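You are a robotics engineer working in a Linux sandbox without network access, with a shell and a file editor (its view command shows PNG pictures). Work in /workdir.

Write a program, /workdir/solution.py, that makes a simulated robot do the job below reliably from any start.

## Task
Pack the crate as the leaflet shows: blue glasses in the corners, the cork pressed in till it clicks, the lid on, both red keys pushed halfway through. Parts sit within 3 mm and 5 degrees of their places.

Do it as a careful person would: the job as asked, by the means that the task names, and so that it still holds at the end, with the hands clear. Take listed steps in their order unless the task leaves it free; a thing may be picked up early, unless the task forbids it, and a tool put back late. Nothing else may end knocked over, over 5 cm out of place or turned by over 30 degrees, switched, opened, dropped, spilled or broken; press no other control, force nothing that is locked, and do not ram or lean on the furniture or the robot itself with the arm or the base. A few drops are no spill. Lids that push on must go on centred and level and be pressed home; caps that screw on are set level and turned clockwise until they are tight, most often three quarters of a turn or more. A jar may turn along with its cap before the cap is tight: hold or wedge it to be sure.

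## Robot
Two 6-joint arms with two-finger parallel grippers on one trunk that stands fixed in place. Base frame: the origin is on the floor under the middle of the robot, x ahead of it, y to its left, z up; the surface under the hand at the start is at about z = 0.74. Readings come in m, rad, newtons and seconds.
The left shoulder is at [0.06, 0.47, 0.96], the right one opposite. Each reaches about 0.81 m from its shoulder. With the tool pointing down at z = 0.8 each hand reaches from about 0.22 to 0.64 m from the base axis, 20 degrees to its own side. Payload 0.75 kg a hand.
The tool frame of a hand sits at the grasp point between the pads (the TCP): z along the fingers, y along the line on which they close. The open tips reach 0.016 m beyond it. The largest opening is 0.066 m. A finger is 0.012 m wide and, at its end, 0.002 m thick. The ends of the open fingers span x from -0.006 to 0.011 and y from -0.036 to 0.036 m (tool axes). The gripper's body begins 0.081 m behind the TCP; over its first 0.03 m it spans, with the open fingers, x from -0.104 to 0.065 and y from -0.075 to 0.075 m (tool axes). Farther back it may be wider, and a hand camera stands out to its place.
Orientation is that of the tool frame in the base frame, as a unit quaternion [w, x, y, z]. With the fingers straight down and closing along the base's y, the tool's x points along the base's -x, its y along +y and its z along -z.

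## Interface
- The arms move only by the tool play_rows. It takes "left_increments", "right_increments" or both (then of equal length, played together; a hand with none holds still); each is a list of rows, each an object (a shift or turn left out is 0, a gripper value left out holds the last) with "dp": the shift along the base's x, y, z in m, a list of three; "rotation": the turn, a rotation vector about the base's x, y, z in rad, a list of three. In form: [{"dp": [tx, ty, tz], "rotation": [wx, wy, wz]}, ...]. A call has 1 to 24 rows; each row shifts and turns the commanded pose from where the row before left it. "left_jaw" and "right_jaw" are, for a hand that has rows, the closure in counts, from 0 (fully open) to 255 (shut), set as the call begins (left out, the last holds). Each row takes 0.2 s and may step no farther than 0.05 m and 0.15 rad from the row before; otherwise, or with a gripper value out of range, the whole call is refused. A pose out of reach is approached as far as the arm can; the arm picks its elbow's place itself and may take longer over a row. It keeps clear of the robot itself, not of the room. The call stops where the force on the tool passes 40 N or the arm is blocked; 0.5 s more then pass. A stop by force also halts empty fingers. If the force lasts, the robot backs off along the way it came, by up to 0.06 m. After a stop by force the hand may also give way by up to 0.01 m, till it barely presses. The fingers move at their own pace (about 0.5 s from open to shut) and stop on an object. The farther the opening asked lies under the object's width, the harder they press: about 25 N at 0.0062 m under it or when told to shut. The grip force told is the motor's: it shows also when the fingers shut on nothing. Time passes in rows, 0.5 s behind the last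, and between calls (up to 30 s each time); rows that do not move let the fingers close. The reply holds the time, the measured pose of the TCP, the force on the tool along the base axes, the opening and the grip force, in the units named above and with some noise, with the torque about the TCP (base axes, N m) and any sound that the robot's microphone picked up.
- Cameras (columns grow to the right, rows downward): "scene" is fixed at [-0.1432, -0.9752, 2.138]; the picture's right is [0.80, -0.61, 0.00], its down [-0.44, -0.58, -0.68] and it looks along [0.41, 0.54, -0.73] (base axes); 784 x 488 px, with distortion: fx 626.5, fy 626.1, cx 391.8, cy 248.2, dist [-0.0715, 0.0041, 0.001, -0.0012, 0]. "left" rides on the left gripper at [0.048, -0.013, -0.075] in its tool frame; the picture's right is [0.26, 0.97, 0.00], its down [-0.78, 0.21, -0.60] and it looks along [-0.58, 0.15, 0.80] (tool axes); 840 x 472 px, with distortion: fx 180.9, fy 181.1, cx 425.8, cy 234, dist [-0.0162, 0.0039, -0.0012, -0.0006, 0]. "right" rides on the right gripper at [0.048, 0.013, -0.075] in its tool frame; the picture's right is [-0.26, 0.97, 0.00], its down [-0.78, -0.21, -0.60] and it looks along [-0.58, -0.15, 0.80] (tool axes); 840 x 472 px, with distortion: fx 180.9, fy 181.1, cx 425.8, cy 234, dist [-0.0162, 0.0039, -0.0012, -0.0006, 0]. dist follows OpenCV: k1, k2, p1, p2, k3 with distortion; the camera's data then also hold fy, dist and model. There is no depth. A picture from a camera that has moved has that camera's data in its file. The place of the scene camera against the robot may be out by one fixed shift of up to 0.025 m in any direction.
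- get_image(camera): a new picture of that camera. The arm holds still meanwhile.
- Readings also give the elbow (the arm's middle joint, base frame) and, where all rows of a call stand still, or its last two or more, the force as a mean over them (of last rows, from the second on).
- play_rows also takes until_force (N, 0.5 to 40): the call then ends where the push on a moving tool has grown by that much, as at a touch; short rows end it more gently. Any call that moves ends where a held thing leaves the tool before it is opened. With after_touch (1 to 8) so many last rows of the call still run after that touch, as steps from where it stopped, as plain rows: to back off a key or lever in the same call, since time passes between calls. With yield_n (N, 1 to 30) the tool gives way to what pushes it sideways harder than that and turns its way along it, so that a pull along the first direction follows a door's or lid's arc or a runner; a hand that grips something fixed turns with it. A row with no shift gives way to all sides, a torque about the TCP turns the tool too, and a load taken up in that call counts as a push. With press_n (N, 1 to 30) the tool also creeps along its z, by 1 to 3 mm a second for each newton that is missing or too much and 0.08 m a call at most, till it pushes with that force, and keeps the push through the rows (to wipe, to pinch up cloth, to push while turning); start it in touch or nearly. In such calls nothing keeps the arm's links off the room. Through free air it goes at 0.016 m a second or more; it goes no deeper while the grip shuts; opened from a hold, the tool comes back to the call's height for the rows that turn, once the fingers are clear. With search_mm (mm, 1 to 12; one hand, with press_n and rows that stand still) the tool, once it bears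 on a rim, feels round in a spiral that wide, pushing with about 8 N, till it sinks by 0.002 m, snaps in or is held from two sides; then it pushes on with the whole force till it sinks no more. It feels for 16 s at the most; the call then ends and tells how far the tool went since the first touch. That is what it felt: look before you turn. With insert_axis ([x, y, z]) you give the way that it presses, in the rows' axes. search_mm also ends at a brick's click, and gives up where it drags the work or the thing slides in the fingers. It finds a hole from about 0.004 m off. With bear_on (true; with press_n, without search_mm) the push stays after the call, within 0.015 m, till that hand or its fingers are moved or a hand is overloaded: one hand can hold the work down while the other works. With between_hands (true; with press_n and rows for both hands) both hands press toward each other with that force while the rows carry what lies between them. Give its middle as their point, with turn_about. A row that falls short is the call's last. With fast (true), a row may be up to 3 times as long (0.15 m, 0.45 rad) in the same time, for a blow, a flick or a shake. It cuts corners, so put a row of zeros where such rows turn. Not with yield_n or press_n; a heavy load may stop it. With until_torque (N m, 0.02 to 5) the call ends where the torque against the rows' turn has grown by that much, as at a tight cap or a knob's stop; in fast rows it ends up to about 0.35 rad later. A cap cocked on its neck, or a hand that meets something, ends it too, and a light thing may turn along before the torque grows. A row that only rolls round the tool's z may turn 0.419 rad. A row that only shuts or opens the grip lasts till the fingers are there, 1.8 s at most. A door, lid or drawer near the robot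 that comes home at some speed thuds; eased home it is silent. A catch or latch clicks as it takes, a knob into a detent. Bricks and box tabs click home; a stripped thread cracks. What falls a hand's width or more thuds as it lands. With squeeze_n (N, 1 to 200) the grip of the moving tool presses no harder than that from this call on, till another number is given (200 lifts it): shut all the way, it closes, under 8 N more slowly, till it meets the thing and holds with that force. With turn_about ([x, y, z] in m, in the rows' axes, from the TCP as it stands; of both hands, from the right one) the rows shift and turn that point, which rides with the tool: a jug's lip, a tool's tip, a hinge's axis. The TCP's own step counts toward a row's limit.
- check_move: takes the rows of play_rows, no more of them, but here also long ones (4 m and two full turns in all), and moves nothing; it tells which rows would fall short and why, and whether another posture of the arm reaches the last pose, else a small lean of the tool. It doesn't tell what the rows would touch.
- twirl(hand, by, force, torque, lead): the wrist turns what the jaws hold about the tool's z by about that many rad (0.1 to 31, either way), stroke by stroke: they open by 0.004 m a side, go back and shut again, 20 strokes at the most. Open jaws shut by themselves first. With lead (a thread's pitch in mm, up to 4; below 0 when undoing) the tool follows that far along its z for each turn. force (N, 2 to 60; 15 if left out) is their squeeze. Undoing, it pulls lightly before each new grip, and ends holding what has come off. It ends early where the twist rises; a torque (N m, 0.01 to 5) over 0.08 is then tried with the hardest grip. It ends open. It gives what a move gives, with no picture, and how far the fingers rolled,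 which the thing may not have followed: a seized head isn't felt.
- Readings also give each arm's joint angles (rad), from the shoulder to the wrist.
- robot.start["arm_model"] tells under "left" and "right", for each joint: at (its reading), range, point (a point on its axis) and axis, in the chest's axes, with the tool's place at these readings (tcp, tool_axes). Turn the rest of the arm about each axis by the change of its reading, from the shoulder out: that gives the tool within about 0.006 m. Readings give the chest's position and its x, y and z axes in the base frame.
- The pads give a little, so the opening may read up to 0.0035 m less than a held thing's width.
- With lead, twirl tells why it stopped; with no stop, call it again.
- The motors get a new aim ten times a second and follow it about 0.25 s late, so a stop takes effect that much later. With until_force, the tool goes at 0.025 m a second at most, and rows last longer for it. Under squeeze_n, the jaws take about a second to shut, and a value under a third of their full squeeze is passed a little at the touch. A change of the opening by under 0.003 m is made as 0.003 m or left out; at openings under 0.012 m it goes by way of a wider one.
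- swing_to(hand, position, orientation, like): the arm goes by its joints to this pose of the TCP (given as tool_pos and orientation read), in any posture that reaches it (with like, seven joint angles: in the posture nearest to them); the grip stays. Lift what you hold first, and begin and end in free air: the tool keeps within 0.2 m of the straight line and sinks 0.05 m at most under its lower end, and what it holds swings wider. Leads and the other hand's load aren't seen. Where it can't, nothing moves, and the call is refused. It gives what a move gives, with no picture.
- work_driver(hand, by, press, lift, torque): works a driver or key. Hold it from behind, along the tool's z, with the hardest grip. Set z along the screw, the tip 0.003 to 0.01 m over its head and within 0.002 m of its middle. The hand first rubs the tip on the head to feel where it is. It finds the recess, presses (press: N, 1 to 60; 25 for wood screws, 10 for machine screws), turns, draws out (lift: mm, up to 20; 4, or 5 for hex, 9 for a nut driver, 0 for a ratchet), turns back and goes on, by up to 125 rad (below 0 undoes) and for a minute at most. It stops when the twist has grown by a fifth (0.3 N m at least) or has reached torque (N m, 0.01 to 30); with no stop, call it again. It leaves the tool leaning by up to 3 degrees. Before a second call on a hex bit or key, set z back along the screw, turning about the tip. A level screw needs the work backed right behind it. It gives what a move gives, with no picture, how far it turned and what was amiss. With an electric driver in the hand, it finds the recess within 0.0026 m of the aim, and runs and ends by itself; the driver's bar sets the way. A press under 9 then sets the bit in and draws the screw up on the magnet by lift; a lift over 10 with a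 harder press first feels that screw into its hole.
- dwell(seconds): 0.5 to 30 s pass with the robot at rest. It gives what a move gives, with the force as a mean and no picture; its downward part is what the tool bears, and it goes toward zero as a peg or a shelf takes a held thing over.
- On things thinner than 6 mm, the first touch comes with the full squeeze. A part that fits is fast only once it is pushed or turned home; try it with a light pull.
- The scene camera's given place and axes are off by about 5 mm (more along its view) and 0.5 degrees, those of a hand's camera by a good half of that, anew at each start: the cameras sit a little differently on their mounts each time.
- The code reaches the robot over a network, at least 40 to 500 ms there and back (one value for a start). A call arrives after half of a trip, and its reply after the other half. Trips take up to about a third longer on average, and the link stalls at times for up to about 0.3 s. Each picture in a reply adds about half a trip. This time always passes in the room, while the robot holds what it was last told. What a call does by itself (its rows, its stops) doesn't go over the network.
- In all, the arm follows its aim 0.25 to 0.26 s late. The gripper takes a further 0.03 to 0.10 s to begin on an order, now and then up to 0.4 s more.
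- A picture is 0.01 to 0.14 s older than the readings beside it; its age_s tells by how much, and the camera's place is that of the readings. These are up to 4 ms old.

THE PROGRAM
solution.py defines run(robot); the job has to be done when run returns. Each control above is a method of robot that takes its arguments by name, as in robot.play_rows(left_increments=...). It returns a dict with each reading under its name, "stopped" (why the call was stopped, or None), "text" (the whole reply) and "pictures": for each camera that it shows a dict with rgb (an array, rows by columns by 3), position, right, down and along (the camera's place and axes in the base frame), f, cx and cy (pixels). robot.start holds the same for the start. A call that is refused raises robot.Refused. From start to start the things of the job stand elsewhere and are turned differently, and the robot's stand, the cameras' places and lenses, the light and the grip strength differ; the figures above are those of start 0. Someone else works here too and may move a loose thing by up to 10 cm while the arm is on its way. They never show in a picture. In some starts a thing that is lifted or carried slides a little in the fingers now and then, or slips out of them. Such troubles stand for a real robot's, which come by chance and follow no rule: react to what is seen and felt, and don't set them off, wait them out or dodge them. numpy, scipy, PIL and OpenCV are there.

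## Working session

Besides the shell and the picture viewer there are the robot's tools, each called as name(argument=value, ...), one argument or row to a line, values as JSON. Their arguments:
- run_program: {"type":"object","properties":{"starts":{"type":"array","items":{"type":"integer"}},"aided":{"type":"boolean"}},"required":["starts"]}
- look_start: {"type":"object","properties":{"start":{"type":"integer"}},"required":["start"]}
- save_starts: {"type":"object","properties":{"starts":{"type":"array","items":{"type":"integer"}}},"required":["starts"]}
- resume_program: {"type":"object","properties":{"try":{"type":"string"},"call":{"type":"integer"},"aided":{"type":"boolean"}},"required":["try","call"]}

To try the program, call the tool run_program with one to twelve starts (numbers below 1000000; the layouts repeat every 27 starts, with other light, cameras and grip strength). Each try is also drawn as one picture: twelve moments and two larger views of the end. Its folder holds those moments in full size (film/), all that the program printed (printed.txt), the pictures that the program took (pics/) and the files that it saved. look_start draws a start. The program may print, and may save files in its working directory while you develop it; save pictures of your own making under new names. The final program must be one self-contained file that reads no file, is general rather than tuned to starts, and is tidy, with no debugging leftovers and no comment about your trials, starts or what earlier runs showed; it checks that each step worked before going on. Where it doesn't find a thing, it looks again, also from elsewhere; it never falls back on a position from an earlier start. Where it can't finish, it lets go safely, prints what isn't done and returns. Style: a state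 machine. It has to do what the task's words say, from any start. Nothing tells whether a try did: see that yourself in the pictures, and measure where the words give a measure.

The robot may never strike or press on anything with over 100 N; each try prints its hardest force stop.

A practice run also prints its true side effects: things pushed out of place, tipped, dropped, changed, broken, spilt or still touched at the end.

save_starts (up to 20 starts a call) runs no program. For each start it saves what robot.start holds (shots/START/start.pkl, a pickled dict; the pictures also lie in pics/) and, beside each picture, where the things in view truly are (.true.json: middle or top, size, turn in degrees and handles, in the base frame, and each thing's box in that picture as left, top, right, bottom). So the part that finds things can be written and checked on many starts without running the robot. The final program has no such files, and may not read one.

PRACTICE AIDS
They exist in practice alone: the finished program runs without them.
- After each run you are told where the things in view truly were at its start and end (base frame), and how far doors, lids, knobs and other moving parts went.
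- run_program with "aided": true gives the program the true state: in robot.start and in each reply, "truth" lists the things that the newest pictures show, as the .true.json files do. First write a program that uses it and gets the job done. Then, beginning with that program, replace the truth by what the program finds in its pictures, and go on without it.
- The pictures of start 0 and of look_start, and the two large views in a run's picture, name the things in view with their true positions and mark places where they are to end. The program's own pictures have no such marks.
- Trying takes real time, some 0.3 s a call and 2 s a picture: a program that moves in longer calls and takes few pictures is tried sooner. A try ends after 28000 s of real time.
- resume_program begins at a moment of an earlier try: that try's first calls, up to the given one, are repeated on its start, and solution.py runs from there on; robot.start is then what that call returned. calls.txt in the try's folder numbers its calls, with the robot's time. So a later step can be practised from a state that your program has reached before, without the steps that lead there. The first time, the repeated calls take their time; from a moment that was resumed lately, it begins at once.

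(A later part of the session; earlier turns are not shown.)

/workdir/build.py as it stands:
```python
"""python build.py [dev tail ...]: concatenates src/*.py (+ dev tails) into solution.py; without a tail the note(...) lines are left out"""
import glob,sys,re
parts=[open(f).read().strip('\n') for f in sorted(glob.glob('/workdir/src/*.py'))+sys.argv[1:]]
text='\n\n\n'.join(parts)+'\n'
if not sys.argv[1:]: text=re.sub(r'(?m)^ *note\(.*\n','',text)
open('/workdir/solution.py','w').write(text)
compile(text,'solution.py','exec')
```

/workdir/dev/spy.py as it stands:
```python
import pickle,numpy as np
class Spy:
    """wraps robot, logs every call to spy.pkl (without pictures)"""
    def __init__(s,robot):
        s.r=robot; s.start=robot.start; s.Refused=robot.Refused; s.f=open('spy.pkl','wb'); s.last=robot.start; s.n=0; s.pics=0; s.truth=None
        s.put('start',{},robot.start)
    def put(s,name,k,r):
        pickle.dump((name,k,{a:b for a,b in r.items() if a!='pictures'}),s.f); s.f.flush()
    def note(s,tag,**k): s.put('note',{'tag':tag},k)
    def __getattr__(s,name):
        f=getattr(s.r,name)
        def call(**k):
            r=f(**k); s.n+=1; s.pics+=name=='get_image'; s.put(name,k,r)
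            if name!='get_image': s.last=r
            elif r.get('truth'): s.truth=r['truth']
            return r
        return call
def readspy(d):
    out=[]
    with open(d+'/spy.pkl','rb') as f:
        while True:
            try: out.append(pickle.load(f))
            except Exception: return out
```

```bash
cd /workdir; cat dev/x3.py; cat src/j_job.py
```

```text
import sys,time,pickle,traceback,os,re; sys.path.insert(0,'/workdir/dev')
from spy import Spy
np.set_printoptions(precision=1,suppress=True,linewidth=200,formatter={'float':lambda x:'%.1f'%x})
U=np.repeat([MM,DEG],3); _print=print
def _save(job,state,path):
    names={id(v):k for k,v in globals().items() if isinstance(v,(Shape,type))}; names.update({id(v):'Kinds.'+k for k,v in vars(Kinds).items() if isinstance(v,Kind)})
    class P(pickle.Pickler):
        def persistent_id(s,o):
            if o is job.robot: return 'robot'
            if isinstance(o,np.ndarray) and o.size>200000: return 'none'
            if getattr(o,'__name__','')=='note' and callable(o): return 'none'
            if isinstance(o,(Shape,type,Kind)) and id(o) in names: return names[id(o)]
    with open(path,'wb') as f: P(f).dump((job,state))
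def _load(path,robot):
    class Un(pickle.Unpickler):
        def persistent_load(s,k): return robot if k=='robot' else None if k=='none' else eval(k)
    return Un(open(path,'rb')).load()
def run(robot):
    robot=Spy(robot); log=open('log.txt','w'); state=None
    def note(*w):
        _print('%4d %3d %4.0f'%(robot.n,robot.pics,robot.last['time']),*w,file=log,flush=True)
        if w[0]=='trouble:' and not isinstance(w[1],Trouble): _print(traceback.format_exc(),file=log,flush=True)
    if robot.start.get('time',robot.start['pictures'] and 1)>0.5:
        start=re.search(r'start(\d+)',os.getcwd()).group(1)
        path=[l.strip() for l in open('/workdir/dev/resume.txt') if f'start{start}/' in l][-1]
        job,state=_load(path,robot); robot.n=int(os.path.basename(path).split('_')[0]); robot.last={'time':0}
    else:
        job=Job(robot)
        exec(open('/workdir/dev/mode.py').read(),globals()); globals().get('setup',lambda j:0)(job)
    globals()['note']=globals()['print']=note; os.makedirs('ck',exist_ok=True)
    def wrap_state(name):
        f=getattr(Job,name)
        def g(self):
            _save(self,name,'ck/%d_%s.pkl'%(robot.n,name)); r=f(self)
            if name in('check','put_down') and robot.truth:
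                thing=self.plan.thing; T=robot.truth; c=[t for t in T if 'plywood crate' in t['name']]
                t=min((t for t in T if t['name']!='plywood crate'),key=lambda t:size(t['centre']-thing.middle))
                if c and name=='check':
                    C=nearest_alike(Kinds.crate,flat(*c[0]['centre'][:2],yaw=(c[0]['yaw']+90)*DEG),self.crate.pose)
                    note('  TRUE',t['name'],apply(inverse(C),t['centre'])/MM,'yaw',wrap(t['yaw']-c[0]['yaw'],180),'tilt',t['tilt'],'crate',difference(self.crate.pose,C)[[0,1,5]]/(MM,MM,DEG))
                else: note('  TRUE',t['name'],np.array(t['centre'])/MM,t['yaw'],t['tilt'])
            return r
        g.__name__=name; setattr(Job,name,g)
    for name in('choose','carry','enter','check','put_down','recover','search','inspect','finish'): wrap_state(name)
    follow=Arm.follow
    def f2(self,path,free=True):
        follow(self,path,free)
        short=size(difference(self.pose_at(path[-1]),self.pose)[:3])
        if short>.009: note('  short',self.hand,round(short/MM),free,self.pose[:3,3]/MM)
    Arm.follow=f2
    job.state=getattr(job,state or 'wake')
    try: job.run()
    except Exception: note(traceback.format_exc())
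    import resource; note('END cpu',time.process_time(),'MB',resource.getrusage(0).ru_maxrss//1000)
# ---------------------------------------------------------------- the job

WORK_SPOT = flat(0.315, 0.0)  # both hands reach all of the crate here
OFFERS = [(flat(x, 0, CRUISE + 0.04, side * np.pi / 2) @ resting(SLOTS_UP, 45), 0) for x in (0.37, 0.42) for side in (-1, 1)]
PATIENCE = 8  # troubles in a row before giving up
MOST_STEPS = 800


class Job:
    """The state machine. Each state is a method that returns the next one."""

    def __init__(self, robot):
        self.robot, self.arms = robot, [Arm(robot, hand) for hand in HANDS]
        self.arms[0].other, self.arms[1].other = self.arms[::-1]
        self.world = World()
        self.pilot, self.planner = Pilot(self.arms, self.world), Planner(self.arms, self.world)
        self.scout = Scout(self.pilot)
        self.todo, self.undone, self.way = places_in_crate(), [], []
        self.plan = self.crate = self.tool = self.retreat = None
        self.troubles = self.redone = self.moves = 0  # since a place was last filled
        self.watched, self.inspections = False, 3
        self.settling = {arm: np.zeros(3) for arm in self.arms}  # how far, in the tool's axes, a glass ends from where it is aimed
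        self.state = self.wake

    def run(self):
        for _ in range(MOST_STEPS):
            try:
                self.state = self.state()
            except (Trouble, self.robot.Refused, ValueError, cv2.error) as trouble:
                print("trouble:", trouble)
                self.troubles += 1
                self.state = self.recover if self.crate else self.survey
                if self.troubles >= PATIENCE:
                    self.state = self.give_up if self.troubles < PATIENCE + 3 else None
            if self.state is None:
                break
        for place in self.undone + self.todo:
            print(f"not done: the {place.kind.name} is not in its place")

    # -- states: finding things

    def wake(self):
        for arm in self.arms:
            arm.swing(arm.solve(self.pilot.home(arm)))
        return self.survey

    def survey(self):
        views = self.scout.survey(self.troubles * (-1) ** self.troubles * 12 * DEG)
        self.scout.find_missing(self.todo, views)
        self.crate, self.troubles = self.world.one(Kinds.crate), 0
        return self.choose

    def recover(self):
        """Frees the hands of what is not safely held, and lifts them."""
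        for arm in self.arms:
            load, working = self.world.load(arm), self.plan and arm is self.plan.arm
            if load and load.grasp.sliding:
                load.put(levelled(load.pose))
            elif load and not arm.grips(load.grasp.width):
                self.world.forget(load)
            if working and not self.world.load(arm):
                arm.jaws(max(arm.opening, release_opening(self.plan.grasp, self.plan.place)))
            elif working and self.retreat is not None:
                arm.line(self.retreat, 0.006, free=False)
            self.pilot.rise(arm)
        self.retreat = None
        return self.search

    def search(self):
        """Looks again with the free hands: where the trouble was, and if need be over the whole table."""
        def update():
            self.scout.take_stock(views)
            self.scout.find_missing(self.todo, views)
            self.scout.find_fallen(self.todo, views)

        free, views, self.scout.effort = [arm for arm in self.arms if not self.world.load(arm)], [], self.troubles
        spot, turned = self.plan and self.plan.thing.middle, self.troubles // 2 * (-1) ** self.troubles * 12 * DEG
        for arm in free:
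            arm.jaws(FULL_OPENING)
            views += self.scout.look_round(arm, spot, turned) if self.plan and self.troubles else []
        if views:
            update()
        if free and (not views or self.troubles > 1 or self.todo[0].kind in self.world.missing(self.todo)):
            views += [view for arm in free for view in self.scout.look_over(arm, turned)]
            update()
        return self.choose

    # -- states: deciding

    def choose(self):
        if not self.todo:
            return self.finish
        if self.todo[0].kind is Kinds.lid and self.inspections:
            return self.inspect
        if self.moves > 2 * PATIENCE:
            return self.give_up
        self.plan, self.moves = None, self.moves + 1
        self.plan = self.plan_room() or self.plan_packing()
        if self.plan.thing.parent is self.plan.arm:
            return self.carry if self.plan.place else self.put_down
        return self.approach

    def in_the_way(self, way, pose, shape):
        """Whether a thing at a pose would meet the crate on its way over some stops, or lie too near it at the last."""
        stops = [self.crate.pose, *way]
        poses = [stepped(a, difference(b, a) * share) for a, b in zip(stops, way) for share in (0.2, 0.4, 0.6, 0.8, 1)]
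        near = [gap(CRATE, crate, shape, pose, 0.03) for crate in stops[:1] + poses]
        return near[-1] < 0.025 or min(near) < min(0.012, near[0] - 3 * MM)

    def plan_room(self):
        """The next step in bringing the crate to the work spot, if it is not there and can be drawn there."""
        self.way, here = [], self.crate.pose
        plan = size(difference(WORK_SPOT, here)[:2]) > 0.025 and self.planner.plan(self.crate, [(WORK_SPOT, 0)], sliding_grasps_of(self.crate))
        if not plan:
            return None
        others = [thing for thing in self.world.apart_from(self.crate) if thing.parent not in (self.crate, *self.arms)]
        ways = [[WORK_SPOT]] + [[flat(x, here[1, 3] * share), WORK_SPOT] for x, share in ((0.37, 1), (0.32, 1), (0.32, 0.5), (here[0, 3], 0))]
        blocked = [([thing for thing in others if self.in_the_way(way, thing.pose, thing.shape)], way) for way in ways]
        things, self.way = min(blocked, key=lambda entry: sum(thing.shape.radius for thing in entry[0]))
        shifts = (self.plan_shift(thing) for thing in things if thing.shape.radius < 0.05)
        return next(filter(None, shifts), plan)

    def plan_place(self, thing, place):
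        """A plan to put a thing in a place. Only a divider that was picked up flat changes hands for it."""
        goals = [(pose, 0) for pose in alike(place.kind, self.crate.pose @ place.pose)]
        return self.planner.plan(thing, goals, grasps_of(thing) if thing.parent not in self.arms or thing.grasp.edgewise else [], place)

    def cost_from(self, thing, pose, planning):
        """The cost of a plan if a thing lay at a pose."""
        local, parent = thing.local, thing.parent
        thing.put(pose)
        plan = planning()
        thing.local, thing.parent = local, parent
        return plan.cost if plan else 20

    def free_spots(self, thing):
        """The best few spots that are free for a thing, each with a cost."""
        spots = []
        for x, y in product((0.27, 0.33, 0.39), (0.2, 0.26, 0.32, 0.38, -0.2, -0.26, -0.32)):
            room = min(other.shape.distance(apply(inverse(other.pose), [(x, y, TABLE + 3 * MM)]))[0] for other in self.world.apart_from(thing))
            if room > thing.shape.radius + 0.02 and not self.in_the_way(self.way, flat(x, y) @ thing.kind.rests[0], thing.shape):
                spots.append((0.1 / room + 4 * size(thing.middle[:2] - (x, y)) + 10 * abs(abs(y) - 0.23), x, y))
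        return sorted(spots)[:4]

    def landings(self, thing, poses, outlook):
        """Goals at free spots. The thing comes to rest as in the first pose, also from the others; `outlook` plans what follows."""
        kind, lying, goals = thing.kind, is_tipped(poses[0]), []
        for (cost, x, y), yaw in product(self.free_spots(thing), np.arange(0, (2 * np.pi if lying else kind.period or 1e-3) - 1e-6, 30 * DEG)):
            spot = flat(x, y, yaw=yaw)
            cost += self.cost_from(thing, spot @ poses[0], outlook) if outlook else 0
            for pose in poses:
                toppling = 4 * size(difference(settled(pose), pose)[3:])
                goals += [(turned @ pose, cost + toppling) for turned in ([spot] if lying else alike(kind, spot))]
        return goals

    def plan_shift(self, thing, place=None):
        """A plan to put a thing at a free spot: upright and handy for a place if that can be done, else on its side and handy for that.

        A divider cannot stand alone; it is held out for the other hand instead.
        """
        def plan(goals):
            return self.planner.plan(thing, goals, [] if thing.parent in self.arms else rough_grasps_of(thing))

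        kind, side = thing.kind, tilt_of(thing.kind.rests[-1]) / DEG
        tipped = bool(side) and (thing.parent in self.arms or is_tipped(thing.pose))
        tilts = [0] + [20, -20] * tipped + [160, -160] * (tipped and kind is Kinds.key)
        upright = OFFERS if tipped and kind.tight and place else self.landings(
            thing, [resting(kind.shape, degrees) for degrees in tilts], place and (lambda: self.plan_place(thing, place)))
        lying = [flat(0, 0, 0, np.pi * (sign < 0)) @ resting(kind.shape, sign * (side + more)) for more, sign in product((0, 20, -20), (1, -1))]
        return plan(upright) or tipped and plan(self.landings(thing, lying, place and (lambda: plan(upright))))

    def plan_draw(self, thing, step):
        """A plan to draw the rack or the lid a step nearer, the way that leaves it most room."""
        arm = min(self.arms, key=lambda arm: size(thing.middle - arm.shoulder))
        others = [other for other in self.world.apart_from(thing) if other.parent is not thing]
        goals = []
        for aside, yaw in product(np.arange(-40, 41, 20) * DEG, np.arange(-24, 25, 12) * DEG if thing.kind is Kinds.lid else [0]):
            goal = shifted(thing.pose @ flat(0, 0, 0, yaw), -step / np.cos(aside) * about_z(arm.heading(thing.middle) + aside)[:, 0])
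            room = min(gap(thing.shape, goal, other.shape, other.pose, 0.01) for other in others)
            goals.append((goal, aside**2 + yaw**2 + 300 * (0.01 - room)))
        return self.planner.plan(thing, goals, sliding_grasps_of(thing))

    def plan_packing(self):
        """A plan that fills the next place, or else clears it, or else brings a thing for it within reach."""
        def distance(thing):
            return size((thing.middle - apply(self.crate.pose, place.pose[:3, 3]))[:2])

        place = self.todo[0]
        spare = sorted((thing for thing in self.world.apart_from(self.crate) if not thing.place), key=distance)
        loads = [thing for thing in spare if thing.parent in self.arms]
        blocking = [thing for thing in spare if thing.parent is self.crate and (is_tipped(thing.pose) or distance(thing) < place.kind.shape.high[1] + 0.02)]
        things = loads or blocking[:1] or [thing for thing in spare if thing.kind is place.kind]
        if not things:
            raise Trouble(f"no {place.kind.name} is in sight")
        fitting = [thing for thing in things if thing.kind is place.kind]
        ready = [thing for thing in fitting if not (set(blocking) - {thing} or loads and self.troubles > 2)]
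        neighbours = [other for other in spare if other.shape.radius < 0.05 and not loads and 0 < size(other.middle - things[0].middle) < 0.1]
        far = [thing for thing in things[:1] if min(size(thing.middle - arm.shoulder) for arm in self.arms) > 0.6]
        plans = chain((self.plan_place(thing, place) for thing in ready),
                      (self.plan_shift(thing, place if thing in fitting else None) for thing in things if not thing.tight or thing.parent is self.crate),
                      (self.plan_draw(thing.parent, 0.022) for thing in far if thing.parent in self.world.all(Kinds.rack)),
                      (self.plan_draw(thing, 0.04) for thing in far if thing.kind is Kinds.lid),
                      (self.plan_shift(thing) for thing in neighbours))
        plan = next(filter(None, plans), None)
        if not plan:
            raise Trouble(f"the {things[0].kind.name} is out of reach")
        return plan

    # -- states: taking and moving

    def approach(self):
        """Comes down over the thing, and looks at it twice on the way."""
        arm, thing, grasp = self.plan.arm, self.plan.thing, self.plan.grasp
        tool, views = thing.pose @ grasp.pose, []
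        note("take", thing.kind.name, arm.hand, round(self.plan.cost, 1), thing.middle / MM, "lean", round(np.arccos(min(-tool[2, 2], 1)) / DEG), "stretch", round(arm.stretch(tool), 3), "to", self.plan.goal[:3, 3] / MM)
        if thing.parent not in self.arms:
            self.pilot.park(arm.other)
        self.pilot.travel(arm, shifted(tool, 0.06 * upward(tool)), False)
        arm.jaws(grasp.opening)
        for doubt in (1.0, 0.6):
            if views:
                arm.line(shifted(tool, 0.03 * upward(tool)))
            views.append(self.pilot.look(arm))
            if not self.scout.track(thing, views, doubt):
                raise Trouble(f"the {thing.kind.name} is not where it was")
            tool, expected = thing.pose @ grasp.pose, tool
            if size(difference(tool, expected)[3:]) > 30 * DEG or np.isinf(self.planner.pick(arm, thing, grasp)):
                return self.choose
        return self.grip

    def grip(self):
        arm, thing, grasp = self.plan.arm, self.plan.thing, self.plan.grasp
        tool, source, former = thing.pose @ grasp.pose, thing.parent, thing.grasp
        arm.line(shifted(tool, 6 * MM * upward(tool)), 0.008)
        arm.creep(shifted(tool, -3 * MM * EZ * grasp.edgewise), PAD, 1.5 * MM)
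        miss = difference(inverse(arm.pose) @ tool @ frame(PAD), frame(PAD))
        arm.jaws(0, grasp.edgewise)
        note("  shut", miss / U, "opening", round(arm.opening / MM, 1), arm.force)
        if not arm.grips(grasp.width):
            self.planner.shunned.append((arm, tool))
            if thing.kind.tight or self.planner.shunned[1:] and thing.shape.radius < 0.05:
                self.world.forget(thing)
            arm.jaws(grasp.opening)
            raise Trouble(f"the fingers missed the {thing.kind.name}")
        thing.origin = thing.pose
        thing.local = frame(PAD) @ nudge(miss * (1, 0, 1, 0, 1, 0)) @ frame(-PAD) @ grasp.held
        thing.parent, thing.grasp, arm.heard = arm, grasp, ""
        if grasp.sliding:
            return self.drag
        if source in self.arms:
            source.jaws(former.width + 7 * MM)
            source.line(source.pose @ frame(-0.05 * EZ), 0.01)
        if source is self.crate and self.plan.place:
            arm.line(shifted(arm.pose, self.entry), 0.006, free=False)
        arm.line(shifted(arm.pose, 0.025 * upward(arm.pose)), 0.008)
        return self.carry if self.plan.place else self.put_down

    def let_go(self):
        arm = self.plan.arm
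        arm.jaws(release_opening(self.plan.grasp, self.plan.place))
        self.retreat = None
        arm.line(shifted(arm.pose, 0.03 * upward(arm.pose)), 0.008)

    def drag(self):
        """Slides a thing over the table."""
        arm, thing = self.plan.arm, self.plan.thing
        for stop in self.way if thing is self.crate else [self.plan.goal]:
            arm.line(shifted(stop @ inverse(thing.local), 1 * MM * EZ), 0.008, free=False)
        thing.put(levelled(thing.pose))
        self.let_go()
        if not self.scout.track(thing, self.pilot.look_at(arm, thing.middle, 0.24), 4):
            raise Trouble(f"the {thing.kind.name} is not where it was put")
        thing.put(levelled(thing.pose))
        if thing is self.crate and len(self.scout.calibration.landmarks) < 2:
            self.scout.recalibrate(thing)
            if self.world.missing(self.todo):
                return self.search
        return self.choose

    def put_down(self):
        """Sets the thing in hand on the table; a goal in the air is where the other hand takes it."""
        arm, thing, goal = self.plan.arm, self.plan.thing, self.plan.goal
        tool = goal @ inverse(thing.local)
        self.pilot.park(arm.other)
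        self.pilot.travel(arm, tool)
        if goal[2, 3] > CRUISE:
            return self.choose
        arm.line(shifted(tool, 0.012 * EZ))
        arm.creep(tool, thing.local[:3, 3], 4 * MM)
        note("  down", difference(goal, thing.pose) / U, arm.opening / MM, arm.force)
        thing.put(squared(thing.kind, settled(goal)))
        self.let_go()
        if not self.scout.track(thing, [self.pilot.look(arm)], 1.5):
            raise Trouble(f"the {thing.kind.name} is not where it was put")
        return self.choose

    # -- states: packing

    @property
    def entry(self):
        return self.crate.pose[:3, :3] @ self.plan.place.entry

    def seat(self, crate):
        """Where the part in hand is to end, with the crate at a pose."""
        pose, kind = self.plan.place.pose, self.plan.place.kind
        if kind is Kinds.cork:
            pose = flat(*self.world.one(Kinds.flask).local[:2, 3], pose[2, 3])
        return nearest_alike(kind, crate @ pose, self.plan.goal)

    def both_views(self):
        return [self.pilot.look(arm) for arm in [self.plan.arm] + [self.plan.arm.other] * self.watched]

    def measure_hold(self, doubt):
        """Looks how the part sits in the fingers, and works out the tool's pose at which it will be seated."""
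        arm, thing = self.plan.arm, self.plan.thing
        if not arm.grips(thing.grasp.width):
            raise Trouble(f"the {thing.kind.name} has slipped from the fingers")
        spread, views = np.array([2.5 * MM, 0.5 * MM, 2.5 * MM, 1 * DEG, 3 * DEG, 1 * DEG]), self.both_views()
        for factor in (doubt, 2.5, 4):
            crate = self.scout.compare(thing, views, arm.pose @ frame(PAD), factor * spread)
            if crate is not None:
                self.tool = self.seat(crate) @ inverse(thing.local)
                return
        raise Trouble(f"the {thing.kind.name} does not show in the fingers")

    def to_go(self):
        """How far the part in hand still is from its seat, along its way in."""
        return difference(self.plan.thing.pose, self.tool @ self.plan.thing.local)[:3] @ unit(self.entry)

    def carry(self):
        """Brings the part over its place, and the other hand's camera to where it can watch."""
        arm, thing, watcher = self.plan.arm, self.plan.thing, self.plan.arm.other
        tool = self.seat(self.crate.pose) @ inverse(thing.local)
        hover = shifted(tool, self.entry + 9 * MM * EZ)
        self.pilot.park(watcher)
        self.pilot.travel(arm, shifted(hover, 0.012 * EZ))
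        self.watched = thing.shape is not GLASS and self.pilot.post(watcher, thing, [hover, tool, arm.pose])
        note("  watcher", self.watched, watcher.pose[:3, 3] / MM, watcher.pose[:3, 2])
        self.measure_hold(1.0)
        return self.lower if thing.shape is GLASS else self.enter

    def enter(self):
        """Lines the part up at the brink of its place and starts it in; tries anew if it catches."""
        arm, thing, entry = self.plan.arm, self.plan.thing, self.entry
        upright, depth = entry[2] > size(entry) / 2, min(9 * MM, 0.7 * size(entry)) + 4 * MM * (thing.kind is Kinds.key)
        for attempt in range(1, 5):
            arm.line(shifted(self.tool, entry + 9 * MM * EZ), 0.012)
            self.measure_hold(0.5)
            brink = shifted(self.tool, entry + 2.5 * MM * EZ * upright)
            arm.creep(brink, thing.local[:3, 3], lever=0.01 + thing.shape.radius * bool(thing.kind.period))
            note("  brink", difference(thing.pose, brink @ thing.local) / U, arm.force)
            self.retreat, before = shifted(arm.pose, 4 * MM * unit(entry)), thing.local
            if upright:
                arm.creep(shifted(self.tool, entry - depth * EZ), thing.local[:3, 3], 3 * MM, 0)
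            else:
                arm.line(shifted(arm.pose, (size(entry) - depth - self.to_go()) * unit(entry)), 0.003, free=False, sag=2 * MM * attempt)
            if thing.kind.period:
                self.measure_hold(0.7)
            note("  probe", difference(thing.pose, shifted(self.tool, entry - depth * unit(entry)) @ thing.local) / U, arm.force)
            if self.to_go() < size(entry) - depth + 4 * MM and size(difference(thing.local, before)[3:]) < (1.5 if upright else 6) * DEG:
                return self.press if thing.kind is Kinds.cork else self.push if thing.kind.period else self.lower
            arm.line(self.retreat, 0.006, free=False)
            arm.line(shifted(self.tool, entry + 0.03 * EZ))
        raise Trouble(f"the {thing.kind.name} does not go in")

    def push(self):
        """Slides a guided part home."""
        arm, thing = self.plan.arm, self.plan.thing
        arm.line(shifted(self.tool, -1 * MM * EZ), 0.005, free=False)
        for _ in range(4 * (thing.kind is Kinds.key)):
            self.measure_hold(0.7)
            note("  pushed", difference(thing.pose, self.tool @ thing.local) / U, arm.force)
            if abs(self.to_go()) < 1.3 * MM:
                break
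            arm.line(shifted(arm.pose, -self.to_go() * unit(self.entry)), 0.003, free=False)
        return self.release

    def lower(self):
        """Stands a loose part in the middle of its cell."""
        arm, thing = self.plan.arm, self.plan.thing
        if thing.shape is GLASS:
            arm.line(shifted(self.tool, self.entry + 0.035 * EZ))
        arm.line(shifted(self.tool, 9 * MM * EZ), 0.008)
        self.measure_hold(0.6)
        allowance = self.tool[:3, :3] @ self.settling[arm] * (1, 1, 0) * (thing.shape is GLASS)
        arm.creep(shifted(self.tool, -0.3 * MM * EZ - allowance), thing.local[:3, 3], 0.7 * MM, 0)
        return self.release

    def press(self):
        """Presses the cork, harder each time, till it is heard to snap in; it is then one with the flask."""
        arm, cork, flask = self.plan.arm, self.plan.thing, self.world.one(Kinds.flask)
        for force in (9, 14, 20, 27, 0):
            if any(sound in arm.heard for sound in ("snap", "click")):
                break
            if self.to_go() < -5 * MM:
                self.let_go()
                raise Trouble("the fingers have slid down the cork")
            if not force:
                raise Trouble("the cork does not click")
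            arm.press(force, cork.local[:3, 3])
            note("  pressed", force, difference(cork.pose, self.tool @ cork.local) / U, arm.force, arm.heard)
        self.world.things = self.world.apart_from(cork, flask)
        self.todo[0] = flask.place._replace(kind=Kinds.corked)
        corked = self.world.add(Kinds.corked, cork.local @ frame((0, 0, -CORK_SEAT * MM)), arm)
        self.plan = self.plan._replace(thing=corked, place=self.todo[0])
        return self.release

    def release(self):
        thing, seat = self.plan.thing, self.seat(self.crate.pose)
        note("  seated", difference(thing.pose, self.tool @ thing.local) / U, self.plan.arm.force, round(self.plan.arm.opening / MM, 1))
        thing.put(seat if thing.kind.tight else frame((*thing.pose[:2, 3], seat[2, 3]), seat[:3, :3]), self.crate)
        thing.place, thing.astray = self.todo.pop(0), False
        self.let_go()
        return self.check

    def verify(self, thing, views, tolerance):
        """Measures a packed thing; its place is opened again if it is not there, or not true enough."""
        def measured(shift, height, tilt):
            return self.scout.compare(thing, views, frame(thing.middle), np.r_[shift, shift, height, [tilt] * 3]) is not None

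        def miss():
            return difference(thing.local @ frame(thing.shape.middle), seat @ frame(thing.shape.middle))

        place, tight = thing.place, thing.kind.tight
        spread = np.array([0.6 * MM, 1.2 * MM, 0.3 * DEG] if tight else [1.5 * MM, 0.8 * MM, 1 * DEG])
        shows = measured(*spread) or measured(*3 * spread)
        seat = nearest_alike(thing.kind, place.pose, thing.local)
        seated = shows and abs(miss()[2]) < 3 * MM and size(miss()[3:]) < 4 * DEG
        note("  check0", thing.kind.name, shows, miss() / U)
        if seated and not thing.kind.period:
            thing.local = shifted(seat, miss()[:3] * (1, 1, 0))
            measured(1.5 * MM, 0.1 * MM, 0.15 * DEG)
        note("  check", thing.kind.name, shows, miss() / U)
        if seated and size(miss()[:2]) < (3 * MM if tight else tolerance):
            thing.local = seat if tight else thing.local
            return True
        thing.place = None
        self.todo.insert(0, place)
        if not shows:
            self.world.forget(thing)
            raise Trouble(f"the {thing.kind.name} does not show in its place")
        return False

    def check(self):
        arm, thing, place = self.plan.arm, self.plan.thing, self.plan.place
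        good = self.verify(thing, self.both_views(), min(1.9 + 0.25 * self.redone, 2.8) * MM)
        if thing.shape is GLASS:
            miss = thing.middle - apply(self.crate.pose @ place.pose, GLASS.middle)
            self.settling[arm] += 0.3 * self.tool[:3, :3].T @ (miss * (1, 1, 0)).clip(-2.5 * MM, 2.5 * MM)
        if good:
            self.troubles = self.redone = self.moves = 0
            self.planner.shunned = []
        else:
            self.redone += 1
        return self.choose

    def inspect(self):
        """Looks over the flask and the glasses once more before the lid hides them."""
        views = [view for arm in self.arms[::-1] for view in self.pilot.look_at(arm, self.crate.middle, 0.2)]
        results = [self.verify(thing, views, 2.7 * MM) for thing in self.world.all(Kinds.corked, Kinds.blue, Kinds.orange) if thing.place]
        self.inspections = 0 if all(results) else self.inspections - 1
        return self.choose

    # -- states: ending

    def give_up(self):
        """Puts down what is in the hands."""
        self.undone, self.todo = self.undone + self.todo, []
        self.recover()
        for load in filter(None, map(self.world.load, self.arms)):
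            self.plan = self.plan_shift(load) or self.planner.plan(load, [(load.origin, 0)], [])
            if self.plan:
                return self.put_down
        return self.finish

    def finish(self):
        for arm in self.arms:
            self.pilot.park(arm)
        return None


def run(robot):
    Job(robot).run()
```

```bash
cd /workdir; cp -r src bak/src_ctx11_start; python build.py dev/x3.py; wc -l solution.py
```

```text
2316 solution.py
```

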